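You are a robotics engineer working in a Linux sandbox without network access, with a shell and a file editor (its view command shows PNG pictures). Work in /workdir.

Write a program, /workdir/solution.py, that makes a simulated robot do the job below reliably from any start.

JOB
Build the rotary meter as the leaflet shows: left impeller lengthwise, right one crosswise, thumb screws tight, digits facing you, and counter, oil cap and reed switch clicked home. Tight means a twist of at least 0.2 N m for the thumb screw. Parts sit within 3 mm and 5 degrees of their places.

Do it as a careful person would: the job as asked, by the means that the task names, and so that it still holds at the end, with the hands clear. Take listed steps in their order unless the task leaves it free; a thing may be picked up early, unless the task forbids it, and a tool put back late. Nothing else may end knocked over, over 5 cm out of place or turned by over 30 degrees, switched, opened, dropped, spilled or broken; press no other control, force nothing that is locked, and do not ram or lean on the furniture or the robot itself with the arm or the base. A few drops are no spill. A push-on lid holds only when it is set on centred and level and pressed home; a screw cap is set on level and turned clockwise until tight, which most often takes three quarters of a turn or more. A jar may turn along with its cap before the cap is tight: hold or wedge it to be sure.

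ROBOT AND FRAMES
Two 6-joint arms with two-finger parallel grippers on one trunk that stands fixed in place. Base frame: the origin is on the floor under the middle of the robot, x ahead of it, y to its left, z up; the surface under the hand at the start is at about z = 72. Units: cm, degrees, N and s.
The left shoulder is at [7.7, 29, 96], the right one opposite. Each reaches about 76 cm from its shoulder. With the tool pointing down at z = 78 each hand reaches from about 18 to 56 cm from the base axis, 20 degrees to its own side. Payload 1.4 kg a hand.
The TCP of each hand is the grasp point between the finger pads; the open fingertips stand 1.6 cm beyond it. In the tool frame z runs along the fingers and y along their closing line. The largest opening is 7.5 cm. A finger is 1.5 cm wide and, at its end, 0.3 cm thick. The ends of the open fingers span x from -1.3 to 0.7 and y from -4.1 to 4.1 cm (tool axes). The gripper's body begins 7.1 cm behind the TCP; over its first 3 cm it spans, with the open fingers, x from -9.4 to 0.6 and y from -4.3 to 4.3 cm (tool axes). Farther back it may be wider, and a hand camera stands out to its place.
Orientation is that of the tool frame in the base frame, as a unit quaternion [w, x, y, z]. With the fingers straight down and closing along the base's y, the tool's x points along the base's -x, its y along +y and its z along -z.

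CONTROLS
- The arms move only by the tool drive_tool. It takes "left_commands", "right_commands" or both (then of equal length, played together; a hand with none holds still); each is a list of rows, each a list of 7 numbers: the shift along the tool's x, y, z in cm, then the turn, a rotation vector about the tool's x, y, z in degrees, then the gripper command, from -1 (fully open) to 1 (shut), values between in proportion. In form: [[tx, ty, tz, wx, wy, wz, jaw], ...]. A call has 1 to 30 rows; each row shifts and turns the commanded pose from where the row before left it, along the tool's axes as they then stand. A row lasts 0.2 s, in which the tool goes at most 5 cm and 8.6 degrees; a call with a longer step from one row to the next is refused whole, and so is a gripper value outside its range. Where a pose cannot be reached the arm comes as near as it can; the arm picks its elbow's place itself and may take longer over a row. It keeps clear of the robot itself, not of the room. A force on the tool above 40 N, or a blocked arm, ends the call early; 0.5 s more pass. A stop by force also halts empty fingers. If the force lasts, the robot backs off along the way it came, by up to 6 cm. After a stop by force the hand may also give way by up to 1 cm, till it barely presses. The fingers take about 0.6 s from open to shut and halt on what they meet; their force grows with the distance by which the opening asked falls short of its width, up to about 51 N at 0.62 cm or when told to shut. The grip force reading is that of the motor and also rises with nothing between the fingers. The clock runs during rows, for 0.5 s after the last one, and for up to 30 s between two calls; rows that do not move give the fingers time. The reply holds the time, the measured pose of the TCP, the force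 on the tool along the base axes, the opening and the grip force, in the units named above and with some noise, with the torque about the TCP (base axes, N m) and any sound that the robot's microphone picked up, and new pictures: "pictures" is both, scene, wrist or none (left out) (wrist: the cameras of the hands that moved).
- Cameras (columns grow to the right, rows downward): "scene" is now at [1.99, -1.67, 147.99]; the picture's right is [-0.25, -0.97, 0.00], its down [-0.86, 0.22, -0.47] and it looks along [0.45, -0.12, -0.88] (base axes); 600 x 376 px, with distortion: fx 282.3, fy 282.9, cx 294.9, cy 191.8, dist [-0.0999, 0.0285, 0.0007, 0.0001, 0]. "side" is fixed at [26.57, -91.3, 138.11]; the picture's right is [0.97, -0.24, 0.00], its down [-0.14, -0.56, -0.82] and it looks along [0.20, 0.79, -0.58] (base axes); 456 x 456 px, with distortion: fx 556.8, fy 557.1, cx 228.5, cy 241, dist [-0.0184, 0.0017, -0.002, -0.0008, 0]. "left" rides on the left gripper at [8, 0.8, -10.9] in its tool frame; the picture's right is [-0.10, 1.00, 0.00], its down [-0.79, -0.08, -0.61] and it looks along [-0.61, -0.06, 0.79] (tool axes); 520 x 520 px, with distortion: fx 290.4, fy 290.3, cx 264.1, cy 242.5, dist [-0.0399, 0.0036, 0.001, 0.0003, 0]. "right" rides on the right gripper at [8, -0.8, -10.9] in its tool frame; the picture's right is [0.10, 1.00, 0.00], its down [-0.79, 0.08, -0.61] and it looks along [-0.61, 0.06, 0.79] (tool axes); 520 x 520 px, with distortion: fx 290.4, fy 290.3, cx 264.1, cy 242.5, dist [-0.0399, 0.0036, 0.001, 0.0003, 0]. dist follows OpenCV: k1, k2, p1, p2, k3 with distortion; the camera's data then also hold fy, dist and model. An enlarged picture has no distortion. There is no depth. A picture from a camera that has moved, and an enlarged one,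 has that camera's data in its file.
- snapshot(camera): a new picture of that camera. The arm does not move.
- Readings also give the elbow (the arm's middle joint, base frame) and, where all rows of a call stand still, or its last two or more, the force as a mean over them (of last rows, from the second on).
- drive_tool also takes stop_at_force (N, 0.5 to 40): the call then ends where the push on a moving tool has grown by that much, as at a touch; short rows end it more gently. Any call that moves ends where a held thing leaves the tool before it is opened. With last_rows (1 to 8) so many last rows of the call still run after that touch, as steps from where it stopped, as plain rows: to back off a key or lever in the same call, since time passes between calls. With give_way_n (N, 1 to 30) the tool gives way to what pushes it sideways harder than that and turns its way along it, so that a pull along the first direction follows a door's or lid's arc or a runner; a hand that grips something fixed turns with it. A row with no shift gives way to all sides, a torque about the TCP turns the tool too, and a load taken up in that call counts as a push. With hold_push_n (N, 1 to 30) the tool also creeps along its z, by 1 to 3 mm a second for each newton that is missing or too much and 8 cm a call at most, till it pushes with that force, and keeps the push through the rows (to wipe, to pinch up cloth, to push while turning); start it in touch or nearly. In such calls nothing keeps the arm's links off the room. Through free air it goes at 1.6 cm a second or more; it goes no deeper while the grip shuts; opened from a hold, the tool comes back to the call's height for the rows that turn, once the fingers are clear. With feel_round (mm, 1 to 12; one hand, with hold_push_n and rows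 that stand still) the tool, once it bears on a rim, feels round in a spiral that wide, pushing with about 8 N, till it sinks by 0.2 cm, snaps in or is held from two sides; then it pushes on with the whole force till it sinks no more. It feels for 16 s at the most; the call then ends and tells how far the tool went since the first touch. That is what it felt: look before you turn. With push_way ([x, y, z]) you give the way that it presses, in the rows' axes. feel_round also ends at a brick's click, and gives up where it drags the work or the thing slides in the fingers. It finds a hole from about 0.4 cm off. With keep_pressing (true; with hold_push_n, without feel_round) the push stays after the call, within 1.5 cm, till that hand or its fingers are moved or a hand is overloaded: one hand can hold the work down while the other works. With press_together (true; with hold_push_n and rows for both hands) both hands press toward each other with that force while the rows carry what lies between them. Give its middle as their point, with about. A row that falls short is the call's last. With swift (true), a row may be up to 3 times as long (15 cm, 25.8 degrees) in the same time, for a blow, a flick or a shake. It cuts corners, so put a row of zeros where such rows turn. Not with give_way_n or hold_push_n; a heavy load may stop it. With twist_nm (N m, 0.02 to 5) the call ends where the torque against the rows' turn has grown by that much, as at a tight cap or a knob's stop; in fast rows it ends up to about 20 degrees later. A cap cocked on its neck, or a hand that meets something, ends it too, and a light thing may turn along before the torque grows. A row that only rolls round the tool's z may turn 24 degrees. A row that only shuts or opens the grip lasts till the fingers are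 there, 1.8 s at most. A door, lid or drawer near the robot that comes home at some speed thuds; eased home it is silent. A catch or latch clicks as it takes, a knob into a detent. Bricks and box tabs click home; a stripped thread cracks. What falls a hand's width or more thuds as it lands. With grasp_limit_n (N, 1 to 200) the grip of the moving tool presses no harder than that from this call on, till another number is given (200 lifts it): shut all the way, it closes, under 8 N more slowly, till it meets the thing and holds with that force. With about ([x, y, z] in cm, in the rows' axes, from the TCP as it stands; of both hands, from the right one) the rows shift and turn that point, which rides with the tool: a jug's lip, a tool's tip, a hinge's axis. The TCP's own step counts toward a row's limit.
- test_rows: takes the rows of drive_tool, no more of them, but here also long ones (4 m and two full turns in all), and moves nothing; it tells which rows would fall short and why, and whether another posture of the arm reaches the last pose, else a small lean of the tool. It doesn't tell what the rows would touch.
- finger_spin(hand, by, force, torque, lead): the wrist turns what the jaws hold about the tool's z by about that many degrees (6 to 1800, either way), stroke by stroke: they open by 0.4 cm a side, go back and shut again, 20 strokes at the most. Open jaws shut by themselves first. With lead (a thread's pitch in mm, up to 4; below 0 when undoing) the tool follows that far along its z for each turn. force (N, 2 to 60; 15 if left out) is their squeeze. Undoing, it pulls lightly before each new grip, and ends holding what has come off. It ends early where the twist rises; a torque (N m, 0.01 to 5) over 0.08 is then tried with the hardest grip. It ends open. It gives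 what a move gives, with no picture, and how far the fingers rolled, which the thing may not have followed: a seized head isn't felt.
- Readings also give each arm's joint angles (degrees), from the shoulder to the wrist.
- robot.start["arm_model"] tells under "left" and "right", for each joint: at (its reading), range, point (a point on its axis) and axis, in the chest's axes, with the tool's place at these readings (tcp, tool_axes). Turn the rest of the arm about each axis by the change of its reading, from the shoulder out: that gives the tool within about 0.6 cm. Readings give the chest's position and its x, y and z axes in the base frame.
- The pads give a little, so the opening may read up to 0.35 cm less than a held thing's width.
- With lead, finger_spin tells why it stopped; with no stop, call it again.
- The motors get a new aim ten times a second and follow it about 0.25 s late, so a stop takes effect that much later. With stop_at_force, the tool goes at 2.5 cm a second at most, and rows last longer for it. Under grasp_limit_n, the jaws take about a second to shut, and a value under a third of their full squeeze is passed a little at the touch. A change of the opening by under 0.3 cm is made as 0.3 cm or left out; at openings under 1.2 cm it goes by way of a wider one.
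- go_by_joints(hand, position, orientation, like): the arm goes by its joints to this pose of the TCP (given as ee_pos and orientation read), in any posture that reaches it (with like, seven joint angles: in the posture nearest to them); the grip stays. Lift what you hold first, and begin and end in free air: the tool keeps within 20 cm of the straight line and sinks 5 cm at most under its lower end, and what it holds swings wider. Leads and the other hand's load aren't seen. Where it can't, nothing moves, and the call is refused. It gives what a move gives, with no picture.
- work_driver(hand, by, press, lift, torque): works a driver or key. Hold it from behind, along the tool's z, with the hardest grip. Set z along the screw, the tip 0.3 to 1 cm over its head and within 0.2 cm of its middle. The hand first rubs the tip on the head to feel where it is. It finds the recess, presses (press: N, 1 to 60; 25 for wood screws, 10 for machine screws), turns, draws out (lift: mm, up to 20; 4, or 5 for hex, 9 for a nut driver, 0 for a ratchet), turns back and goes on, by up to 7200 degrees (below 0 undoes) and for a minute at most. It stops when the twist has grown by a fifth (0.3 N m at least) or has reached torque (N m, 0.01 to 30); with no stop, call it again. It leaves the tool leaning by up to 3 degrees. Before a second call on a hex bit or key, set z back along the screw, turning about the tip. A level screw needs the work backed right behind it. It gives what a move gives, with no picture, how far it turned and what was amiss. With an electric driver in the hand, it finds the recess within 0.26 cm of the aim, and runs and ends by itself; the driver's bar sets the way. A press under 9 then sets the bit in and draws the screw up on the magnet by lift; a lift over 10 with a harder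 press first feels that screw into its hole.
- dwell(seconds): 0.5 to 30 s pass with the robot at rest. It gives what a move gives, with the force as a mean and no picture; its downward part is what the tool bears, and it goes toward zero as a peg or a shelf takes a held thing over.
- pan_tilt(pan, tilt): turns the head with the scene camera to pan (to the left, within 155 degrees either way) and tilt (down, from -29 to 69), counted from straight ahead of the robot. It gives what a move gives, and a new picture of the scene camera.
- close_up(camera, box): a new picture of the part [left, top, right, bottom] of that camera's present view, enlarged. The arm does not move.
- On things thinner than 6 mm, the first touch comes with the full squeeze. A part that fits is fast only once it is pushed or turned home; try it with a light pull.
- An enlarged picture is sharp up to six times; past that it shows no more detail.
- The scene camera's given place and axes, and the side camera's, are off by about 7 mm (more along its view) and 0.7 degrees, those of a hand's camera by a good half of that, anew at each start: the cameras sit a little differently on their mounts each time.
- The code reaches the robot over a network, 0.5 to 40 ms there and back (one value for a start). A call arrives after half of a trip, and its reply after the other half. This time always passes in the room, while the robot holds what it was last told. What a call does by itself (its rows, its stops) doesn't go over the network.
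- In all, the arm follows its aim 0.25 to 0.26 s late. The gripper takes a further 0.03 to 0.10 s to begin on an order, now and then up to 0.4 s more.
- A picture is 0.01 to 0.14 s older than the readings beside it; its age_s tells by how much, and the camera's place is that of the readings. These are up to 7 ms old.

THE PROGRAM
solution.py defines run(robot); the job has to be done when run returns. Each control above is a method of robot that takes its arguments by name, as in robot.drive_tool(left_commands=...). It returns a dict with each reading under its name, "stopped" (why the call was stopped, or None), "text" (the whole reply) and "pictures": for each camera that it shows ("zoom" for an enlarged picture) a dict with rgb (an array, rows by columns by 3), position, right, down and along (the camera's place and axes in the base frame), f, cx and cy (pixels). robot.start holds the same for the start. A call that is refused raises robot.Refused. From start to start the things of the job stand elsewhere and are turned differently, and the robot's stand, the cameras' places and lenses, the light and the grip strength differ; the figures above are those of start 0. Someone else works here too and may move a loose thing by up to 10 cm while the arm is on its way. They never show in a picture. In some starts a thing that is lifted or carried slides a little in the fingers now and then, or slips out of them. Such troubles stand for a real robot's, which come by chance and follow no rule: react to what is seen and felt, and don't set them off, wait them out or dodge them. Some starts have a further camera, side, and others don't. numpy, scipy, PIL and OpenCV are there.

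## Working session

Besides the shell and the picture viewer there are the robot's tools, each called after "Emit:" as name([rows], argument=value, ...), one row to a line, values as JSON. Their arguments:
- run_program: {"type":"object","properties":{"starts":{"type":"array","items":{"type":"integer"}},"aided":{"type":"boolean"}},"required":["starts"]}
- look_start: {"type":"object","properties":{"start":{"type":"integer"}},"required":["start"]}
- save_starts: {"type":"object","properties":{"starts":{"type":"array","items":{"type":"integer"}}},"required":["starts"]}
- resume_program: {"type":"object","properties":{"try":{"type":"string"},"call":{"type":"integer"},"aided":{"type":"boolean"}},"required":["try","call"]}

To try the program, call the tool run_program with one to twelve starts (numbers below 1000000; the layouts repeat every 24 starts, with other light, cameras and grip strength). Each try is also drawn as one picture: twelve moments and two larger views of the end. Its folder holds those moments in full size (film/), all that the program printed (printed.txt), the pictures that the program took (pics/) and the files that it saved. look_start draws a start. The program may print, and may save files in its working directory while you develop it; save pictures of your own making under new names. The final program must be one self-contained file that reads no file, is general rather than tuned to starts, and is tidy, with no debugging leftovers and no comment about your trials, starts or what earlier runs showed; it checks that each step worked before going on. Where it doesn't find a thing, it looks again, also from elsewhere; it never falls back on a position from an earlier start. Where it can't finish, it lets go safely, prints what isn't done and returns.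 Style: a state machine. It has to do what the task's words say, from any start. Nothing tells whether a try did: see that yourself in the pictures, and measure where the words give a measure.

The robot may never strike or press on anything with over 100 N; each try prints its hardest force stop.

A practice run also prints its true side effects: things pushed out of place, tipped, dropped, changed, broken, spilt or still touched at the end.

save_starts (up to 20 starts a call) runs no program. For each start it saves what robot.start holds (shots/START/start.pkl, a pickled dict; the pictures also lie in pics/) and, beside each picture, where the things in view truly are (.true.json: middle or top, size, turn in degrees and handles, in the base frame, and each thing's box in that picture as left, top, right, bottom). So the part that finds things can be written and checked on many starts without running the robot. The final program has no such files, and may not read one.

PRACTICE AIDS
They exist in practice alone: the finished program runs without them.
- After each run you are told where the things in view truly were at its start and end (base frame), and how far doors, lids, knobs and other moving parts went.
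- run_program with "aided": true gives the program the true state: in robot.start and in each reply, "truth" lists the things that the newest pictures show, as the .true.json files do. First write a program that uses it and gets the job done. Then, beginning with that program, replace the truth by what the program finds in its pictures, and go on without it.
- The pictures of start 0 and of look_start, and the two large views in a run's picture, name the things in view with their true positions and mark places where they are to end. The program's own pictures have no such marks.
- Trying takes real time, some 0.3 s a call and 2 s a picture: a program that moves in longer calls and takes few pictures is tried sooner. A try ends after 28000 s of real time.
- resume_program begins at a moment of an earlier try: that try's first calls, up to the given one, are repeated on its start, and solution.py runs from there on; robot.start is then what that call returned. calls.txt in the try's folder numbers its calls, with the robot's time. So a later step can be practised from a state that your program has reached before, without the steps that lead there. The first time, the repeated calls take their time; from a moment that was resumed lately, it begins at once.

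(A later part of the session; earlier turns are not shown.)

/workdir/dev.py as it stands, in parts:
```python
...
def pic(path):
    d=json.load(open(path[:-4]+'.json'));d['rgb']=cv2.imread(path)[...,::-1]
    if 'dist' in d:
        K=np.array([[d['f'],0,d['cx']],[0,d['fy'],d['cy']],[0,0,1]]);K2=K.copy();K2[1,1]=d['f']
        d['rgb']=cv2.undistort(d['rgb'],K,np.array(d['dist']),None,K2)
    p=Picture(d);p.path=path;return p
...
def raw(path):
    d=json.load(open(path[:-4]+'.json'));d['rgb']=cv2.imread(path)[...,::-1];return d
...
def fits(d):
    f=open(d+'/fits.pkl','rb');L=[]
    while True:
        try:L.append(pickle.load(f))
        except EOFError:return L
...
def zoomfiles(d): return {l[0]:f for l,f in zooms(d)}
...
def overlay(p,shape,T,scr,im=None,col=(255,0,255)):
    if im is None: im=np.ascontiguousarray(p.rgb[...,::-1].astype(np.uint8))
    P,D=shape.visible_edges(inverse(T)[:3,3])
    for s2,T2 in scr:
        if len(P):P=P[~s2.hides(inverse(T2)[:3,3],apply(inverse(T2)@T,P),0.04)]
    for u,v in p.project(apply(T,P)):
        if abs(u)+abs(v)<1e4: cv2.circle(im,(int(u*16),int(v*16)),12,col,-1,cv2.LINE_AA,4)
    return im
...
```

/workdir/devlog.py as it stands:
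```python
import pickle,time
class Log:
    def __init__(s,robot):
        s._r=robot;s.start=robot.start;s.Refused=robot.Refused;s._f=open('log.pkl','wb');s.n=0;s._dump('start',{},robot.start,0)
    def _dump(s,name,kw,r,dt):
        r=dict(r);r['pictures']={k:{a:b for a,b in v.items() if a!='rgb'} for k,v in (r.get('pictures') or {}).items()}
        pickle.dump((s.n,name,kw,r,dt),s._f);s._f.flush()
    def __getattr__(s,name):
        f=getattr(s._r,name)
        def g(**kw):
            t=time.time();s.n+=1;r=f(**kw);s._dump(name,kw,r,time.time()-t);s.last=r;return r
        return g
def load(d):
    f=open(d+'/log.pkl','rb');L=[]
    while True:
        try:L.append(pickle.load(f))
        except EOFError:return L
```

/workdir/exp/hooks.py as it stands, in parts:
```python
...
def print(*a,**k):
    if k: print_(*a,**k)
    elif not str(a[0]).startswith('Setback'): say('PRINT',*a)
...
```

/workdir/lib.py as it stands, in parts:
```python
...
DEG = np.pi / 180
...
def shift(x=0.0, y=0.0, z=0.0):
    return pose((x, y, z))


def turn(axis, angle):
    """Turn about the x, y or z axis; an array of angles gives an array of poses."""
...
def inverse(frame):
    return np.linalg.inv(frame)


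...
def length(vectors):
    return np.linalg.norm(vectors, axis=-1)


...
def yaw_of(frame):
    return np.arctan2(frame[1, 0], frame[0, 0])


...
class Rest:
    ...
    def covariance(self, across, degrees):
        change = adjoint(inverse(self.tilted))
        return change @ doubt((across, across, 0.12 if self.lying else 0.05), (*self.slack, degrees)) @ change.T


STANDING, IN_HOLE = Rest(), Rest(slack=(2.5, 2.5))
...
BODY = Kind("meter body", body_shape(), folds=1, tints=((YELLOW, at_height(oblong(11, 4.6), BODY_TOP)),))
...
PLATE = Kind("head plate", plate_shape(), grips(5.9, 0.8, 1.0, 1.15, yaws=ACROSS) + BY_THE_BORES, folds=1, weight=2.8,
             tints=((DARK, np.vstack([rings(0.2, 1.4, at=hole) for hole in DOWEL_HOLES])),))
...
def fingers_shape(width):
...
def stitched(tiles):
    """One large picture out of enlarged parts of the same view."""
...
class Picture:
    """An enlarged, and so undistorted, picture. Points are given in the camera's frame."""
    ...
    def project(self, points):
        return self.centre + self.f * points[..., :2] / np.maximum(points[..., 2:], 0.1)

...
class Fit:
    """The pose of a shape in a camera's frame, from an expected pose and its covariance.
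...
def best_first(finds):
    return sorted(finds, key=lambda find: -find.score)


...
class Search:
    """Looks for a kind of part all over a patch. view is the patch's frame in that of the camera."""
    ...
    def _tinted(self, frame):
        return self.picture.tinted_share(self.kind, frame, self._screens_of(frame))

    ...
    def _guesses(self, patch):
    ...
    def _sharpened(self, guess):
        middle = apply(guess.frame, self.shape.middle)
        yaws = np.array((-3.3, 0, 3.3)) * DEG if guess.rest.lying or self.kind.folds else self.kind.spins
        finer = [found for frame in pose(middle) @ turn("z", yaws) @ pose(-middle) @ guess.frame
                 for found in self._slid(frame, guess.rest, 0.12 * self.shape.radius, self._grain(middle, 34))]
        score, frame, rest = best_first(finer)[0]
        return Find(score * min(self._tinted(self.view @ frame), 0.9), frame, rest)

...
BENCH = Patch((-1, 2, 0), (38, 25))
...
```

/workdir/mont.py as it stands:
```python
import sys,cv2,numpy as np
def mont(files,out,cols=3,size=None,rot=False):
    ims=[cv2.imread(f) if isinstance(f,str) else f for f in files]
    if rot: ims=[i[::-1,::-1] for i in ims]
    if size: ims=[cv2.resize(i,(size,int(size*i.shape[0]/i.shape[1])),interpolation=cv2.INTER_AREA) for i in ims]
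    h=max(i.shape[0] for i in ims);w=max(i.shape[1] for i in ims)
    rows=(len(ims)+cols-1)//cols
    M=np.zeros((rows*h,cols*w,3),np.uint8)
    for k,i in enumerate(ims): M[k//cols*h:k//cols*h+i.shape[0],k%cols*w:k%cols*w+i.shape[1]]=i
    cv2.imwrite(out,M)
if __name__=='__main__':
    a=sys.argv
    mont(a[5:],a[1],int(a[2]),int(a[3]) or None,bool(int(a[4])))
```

View /tmp/m.png

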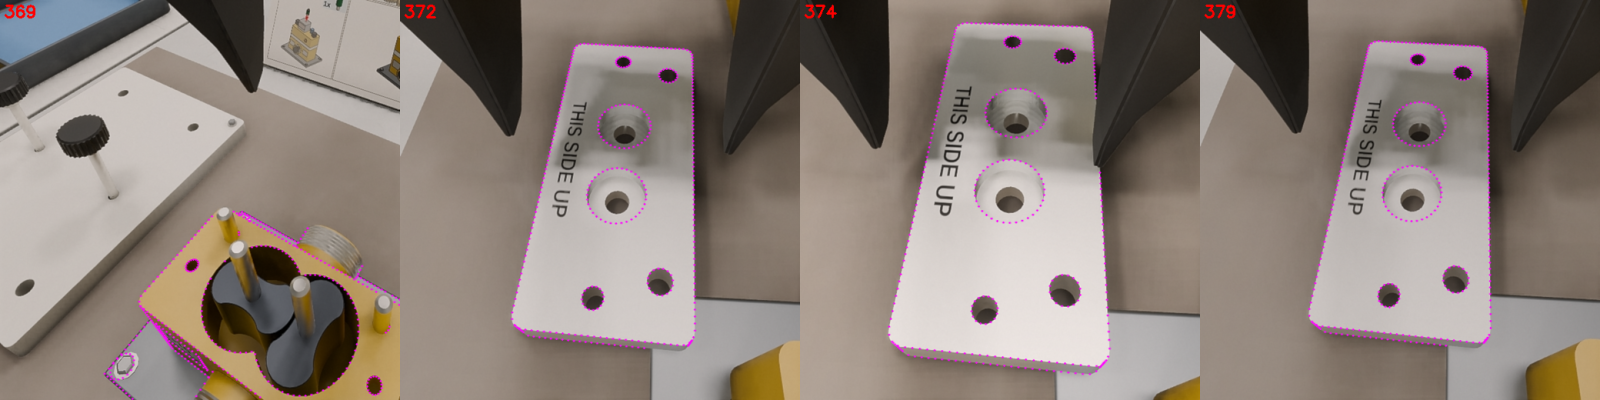

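```bash
cd /workdir && grep "fingers m" runs/017_start*/out.txt | cut -c9-100; cat > q.py <<'E'
from dev import *
d='runs/017_start7';L=load(d);F=fits(d);ims=[]
for n in (374,123,49,93):
    p=pic(zoomfiles(d)[n]);f=[f for f in F if f['n']==n][0];im=None
    for k,T,w in f['scr']:
        if k=='fingers': im=overlay(p,fingers_shape(w),T,[],im);print(n,w,(inverse(T)@f['frame'])[:3,3],inverse(T)[:3,3])
    ims.append(im[::-1,::-1].copy())
mont(ims,'/tmp/m.png',4,400)
E
./py q.py
```

```text
_start0/out.txt:	#19 l fingers m0.76 n224 s2.8 [-0.71 -0.54 -0.06 -0.4 0.07 0.34] 
_start0/out.txt:	#22 l fingers m0.81 n224 s1.0 [0. -0. 0.01 -0.14 -0.13 0.08] 
_start0/out.txt:	#26 r fingers m0.84 n224 s1.4 [-0.09 -0.15 -0.1 -0.13 -0.42 -0.31] 
_start0/out.txt:	#29 r fingers m0.81 n224 s0.5 [0. 0.01 -0.01 0.06 -0.06 -0.06] 
_start21/out.txt:	#19 l fingers m0.82 n224 s2.2 [-0.52 0.7 0.35 -0.11 0.12 0.06] 
_start21/out.txt:	#22 l fingers m0.84 n224 s0.7 [-0. -0.01 -0.01 -0.09 0.04 -0.01] 
_start21/out.txt:	#26 r fingers m0.82 n224 s1.2 [0.08 -0.13 0.29 0.17 0.21 -0.12] 
_start21/out.txt:	#29 r fingers m0.82 n224 s0.6 [-0. -0. -0. -0.03 0. -0.14] 
_start5/out.txt:	#22 l fingers m0.84 n224 s2.2 [0.34 -0.7 -0.06 -0.44 0.14 -0.24] 
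_start5/out.txt:	#25 l fingers m0.79 n224 s0.6 [0.01 0. -0.01 -0.06 -0.03 -0.12] 
_start5/out.txt:	#29 r fingers m0.79 n224 s1.1 [-0.41 0.01 0.2 0.16 0.07 0.05] 
_start5/out.txt:	#32 r fingers m0.82 n224 s0.6 [0. -0.01 -0.01 -0.09 0.06 -0.01] 
_start7/out.txt:	#19 l fingers m0.81 n224 s3.0 [0.11 0.88 0.85 -0.47 0.04 0.12] 
_start7/out.txt:	#22 l fingers m0.81 n224 s0.8 [-0.02 0.01 0.01 -0.1 -0.12 -0.04] 
_start7/out.txt:	#26 r fingers m0.83 n224 s1.3 [0.3 0.33 -0.1 0.12 0.12 0.24] 
_start7/out.txt:	#29 r fingers m0.80 n224 s0.7 [0. 0.01 -0.01 -0.03 -0.03 -0.14] 
374 7.1 [-0.06 -0.93  3.5 ] [  8.2   -1.06 -11.1 ]
123 1.4 [7.29 0.89 0.8 ] [ 7.42  0.41 -9.98]
49 0.7 [ 3.19 -0.02  7.46] [ 7.41  0.41 -9.98]
93 2.0 [3.26 0.27 7.35] [  8.25  -1.08 -11.08]
```

View /tmp/m.png

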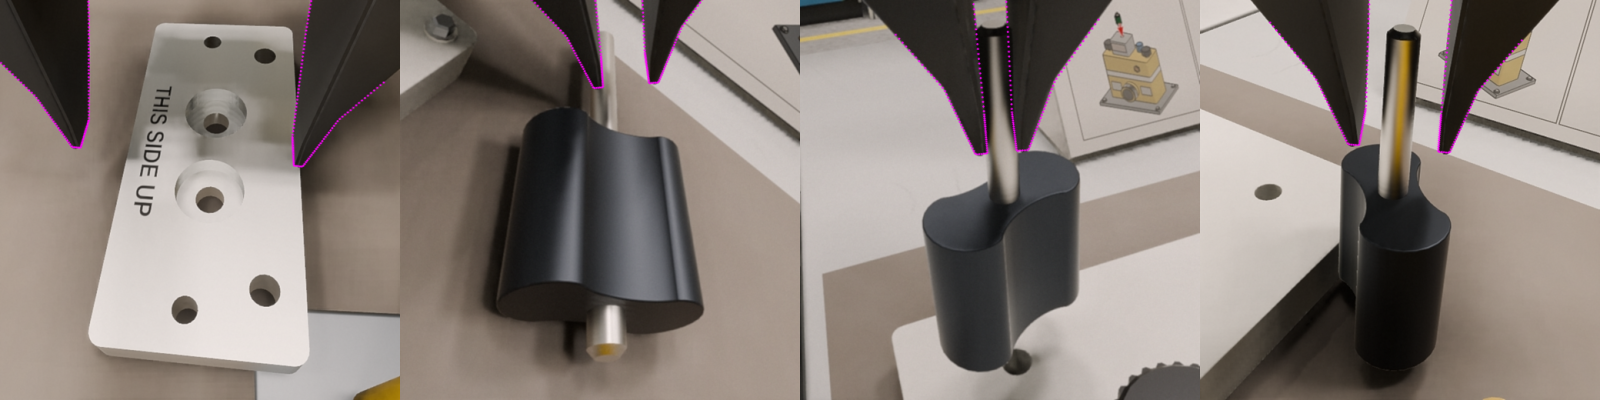

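```bash
cd /workdir && grep -h "WIDE" runs/017_start{0,5,21}/out.txt | cut -c1-110 | head -20; grep -A12 "#303" runs/017_start21/out.txt | grep -v "^FOUND" | cut -c1-150 | head; grep "^PLAN" runs/017_start21/out.txt | cut -c1-100 | tail -12; cat > q.py <<'E'
from dev import *
d='runs/017_start7';Z=zoomfiles(d);F=fits(d)
for ns in (range(8,17),range(103,112)):
    p=Picture(stitched([raw(Z[n]) for n in ns]));V=[f for f in F if f['n']==ns[-1]][0]['frame']
    S=Search(p,V,PLATE,[(BODY.shape,V)]);G=best_first(S._guesses(BENCH))
    for i,g in enumerate(G):
        if length(g.frame[:2,3]-[13.2,6.9])<1: print(i,round(g.score),g.frame[:2,3],round(yaw_of(g.frame)/DEG),S._tinted(V@g.frame),S._tinted(V@S._sharpened(g).frame))
    T=V@shift(13.2,6.9)@turn('z',178*DEG);f=Fit(p,PLATE.shape,T,STANDING.covariance(.3,4));print(f.match,S._tinted(f.frame))
u,v=p.project(T[:3,3]).astype(int);im=np.ascontiguousarray(p.rgb[...,::-1].astype(np.uint8));cv2.imwrite('/tmp/m.png',cv2.resize(im[max(v-110,0):v+110,u-400:u+200],None,fx=1.5,fy=1.5))
E
./py q.py
```

```text
	#404 l screw m0.69 n310 s1.0 [-0.14 -0.15 0.09 -0.11 0.2 -4.61] WIDE(0.68) 
	TEXT #303 t452 ['stopped in row 9 (right hand): the held thing left the tool; the commanded pose is now the measured one']
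SETBACK #303 t452 the right arm was stopped: stopped in row 9 (right hand): the held thing left the tool; the commanded pose is now the measured one
RECOVER #303 t452
SURVEY #304 t453
	#315 s body m0.85 n508 s1.6 [0.07 -0.02 -0.16 -0.07 0.22 -0.05] 
MISSING [] leaflet True
PLAN dowel pin -> left dowel pin right c0.9 w0.80 pinch [0. 0. 2.4] rel25 [52. 64. 57. 44. -21. 49.]
PLAN dowel pin -> right dowel pin right c1.1 w0.80 pinch [0. 0. 2.7] rel30 [54. 65. 59. 28. -8. 11.]
PLAN head plate -> head plate right c1.3 w5.90 pinch [0. 0. 1.15] rel15 [-1. 66. 55. 54. 14. -75.] [
PLAN ball bearing -> left ball bearing right c1.7 w2.20 pinch [0. 0. 1.2] rel15 [19. 26. 135. 17. 14
PLAN ball bearing -> right ball bearing right c2.6 w2.20 pinch [0. 0. 1.2] rel20 [59. 70. 50. 40. 0.
PLAN timing gear -> left timing gear right c0.9 w3.10 pinch [0. 0. 1.] rel10 [34. 40. 108. 25. 8. -5
PLAN timing gear -> left timing gear right c0.9 w3.10 pinch [0. 0. 1.] rel10 [34. 40. 109. 25. 8. -5
PLAN timing gear -> right timing gear right c1.8 w3.10 pinch [0. 0. 1.1] rel30 [23. 73. 45. 41. 22. 
PLAN magnet coupling -> magnet coupling right c0.8 w2.20 pinch [0. 0. 0.95] rel-0 [47. 44. 102. 34. 
PLAN gear cover -> gear cover right c0.5 w5.90 pinch [0. 0. 2.] rel10 [-15. 29. 126. 25. 10. -90.] [
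PLAN thumb screw -> left thumb screw right c0.5 w2.40 pinch [0. 0. 7.65] rel25 [40. 55. 65. 33. -1. 
PLAN thumb screw -> left thumb screw right c0.4 w2.40 pinch [0. 0. 7.65] rel25 [41. 57. 60. 42. -11.
0 43 [13.51  6.82] 180 0.4166666666666667 1.0
1 42 [13.2  6.9] 180 0.875 1.0
2 42 [13.24  7.33] 0 0.0 0.0
3 41 [13.41  6.58] 180 0.2916666666666667 1.0
5 39 [13.3   7.34] 0 0.0 0.0
6 39 [13.51  6.81] 10 0.0 0.0
7 39 [13.39  6.37] -170 0.5 0.9166666666666666
8 38 [13.15  7.12] -10 0.0 0.0
9 38 [13.42  6.59] 0 0.0 0.0
11 37 [13.41  6.58] 170 0.25 0.5
12 37 [13.13  6.87] -10 0.0 0.0
15 37 [13.2  6.9] 170 0.0 0.5416666666666666
16 37 [13.13  6.88] 170 0.0 0.5833333333333334
18 36 [13.19  6.88] -10 0.0 0.0
27 36 [13.04  6.65] 10 0.25 0.0
30 35 [13.46  6.39] -170 0.5 0.5416666666666666
38 34 [13.46  6.37] 10 0.0 0.0
73 31 [13.8   6.51] -170 0.375 0.5416666666666666
296 26 [13.62  7.28] -160 0.7916666666666666 0.5
355 26 [13.34  5.92] 20 0.0 0.0
361 26 [13.07  6.42] -20 0.0 0.041666666666666664
388 25 [12.88  7.62] -160 0.0 0.5
553 24 [13.8   6.52] 20 0.0 0.125
561 24 [13.    6.44] 160 0.5 0.5
598 24 [13.58  6.84] -160 0.625 0.5
686 23 [13.23  7.35] -150 0.5 0.3333333333333333
704 23 [12.88  7.63] 20 0.2916666666666667 0.0
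768 23 [13.62  7.27] -20 0.20833333333333334 0.0
780 23 [13.35  7.8 ] 30 0.0 0.25
811 23 [13.73  7.73] -30 0.4583333333333333 0.5
882 22 [13.42  7.81] -30 0.25 0.5
883 22 [13.84  6.32] -150 0.5416666666666666 0.5
971 22 [13.42  7.82] -150 0.2916666666666667 0.25
1005 22 [13.34  5.92] 30 0.5 0.0
1015 22 [13.34  5.92] -30 0.125 0.375
1016 22 [13.43  7.81] 160 0.0 0.2916666666666667
1034 22 [13.04  7.88] 20 0.08333333333333333 0.0
1282 21 [13.76  6.31] -140 0.0 0.0
1307 21 [13.73  7.74] 140 0.5 0.5
1360 20 [12.84  7.42] 150 0.5 1.0
1379 20 [12.89  5.98] -50 0.375 0.5
1406 20 [13.99  7.21] 150 0.5 0.9166666666666666
1460 20 [13.04  7.88] 30 0.125 0.25
1497 20 [13.42  7.82] 140 0.5 0.375
1891 18 [13.38  6.36] -40 0.25 0.5
2158 17 [13.3   7.36] 40 0.16666666666666666 0.0
2164 17 [13.42  7.82] -140 0.5 0.3333333333333333
0.6702671174081329 1.0
0 42 [13.24  7.33] 0 0.0 0.0
1 41 [13.41  6.57] 180 0.3333333333333333 1.0
2 41 [13.5   6.82] 180 0.4166666666666667 1.0
3 40 [13.58  6.84] 180 0.2916666666666667 1.0
4 39 [13.3   7.35] 0 0.0 0.0
5 39 [13.13  6.87] -10 0.0 0.0
6 39 [13.41  6.59] 0 0.0 0.0
9 37 [13.13  6.89] 170 0.0 0.5416666666666666
10 37 [13.15  7.11] -10 0.0 0.0
11 37 [13.5   6.81] 10 0.0 0.041666666666666664
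12 37 [13.41  6.58] 170 0.2916666666666667 0.4166666666666667
13 37 [13.5   6.82] -170 0.0 0.6666666666666666
16 37 [13.19  6.88] -10 0.0 0.0
23 36 [13.2  6.9] 170 0.0 0.5416666666666666
25 35 [13.03  6.65] 10 0.25 0.0
28 35 [13.46  6.37] 10 0.0 0.0
36 34 [13.46  6.39] -170 0.5 0.4583333333333333
82 31 [13.79  6.5 ] -170 0.3333333333333333 0.5
288 27 [13.26  7.55] -160 0.041666666666666664 0.5
328 26 [13.61  7.28] -160 0.7083333333333334 0.6666666666666666
345 26 [13.07  6.42] -20 0.0 0.0
372 26 [13.27  5.92] -160 0.5 0.5
384 26 [13.    6.44] 160 0.5 0.4166666666666667
392 26 [13.34  5.93] 20 0.0 0.0
430 25 [13.57  6.85] -160 0.7083333333333334 0.5
506 25 [13.23  7.35] -150 0.5 0.3333333333333333
593 24 [13.8   6.51] 20 0.0 0.0
694 24 [13.27  5.91] 30 0.375 0.5
770 23 [13.34  5.92] -30 0.125 0.5
871 23 [12.88  7.61] 160 0.5 0.375
886 23 [13.5   6.81] -20 0.2916666666666667 0.0
929 23 [13.84  6.33] -150 0.625 0.4166666666666667
1050 22 [13.43  7.81] 160 0.041666666666666664 0.2916666666666667
1061 22 [12.96  7.87] 30 0.08333333333333333 0.25
1107 22 [13.26  5.91] -30 0.16666666666666666 0.4166666666666667
1240 21 [13.42  7.83] -150 0.2916666666666667 0.4583333333333333
1261 21 [13.75  6.31] -140 0.0 0.2916666666666667
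1270 21 [13.34  5.93] 30 0.4583333333333333 0.5
1286 21 [13.03  7.88] 30 0.08333333333333333 0.2916666666666667
1288 21 [12.73  6.96] 150 0.75 1.0
1316 21 [13.72  7.74] 140 0.5 0.375
1419 21 [12.88  5.98] -50 0.3333333333333333 0.5
1485 20 [13.42  7.83] 140 0.5 0.3333333333333333
1696 19 [12.92  7.43] 40 0.0 0.0
1750 19 [12.96  6.01] 130 0.0 0.0
1867 19 [13.49  6.82] -40 0.125 0.5
1925 18 [12.89  5.99] 130 0.0 0.0
2171 17 [13.67  7.29] -40 0.0 0.5
0.6665338286758837 1.0
```

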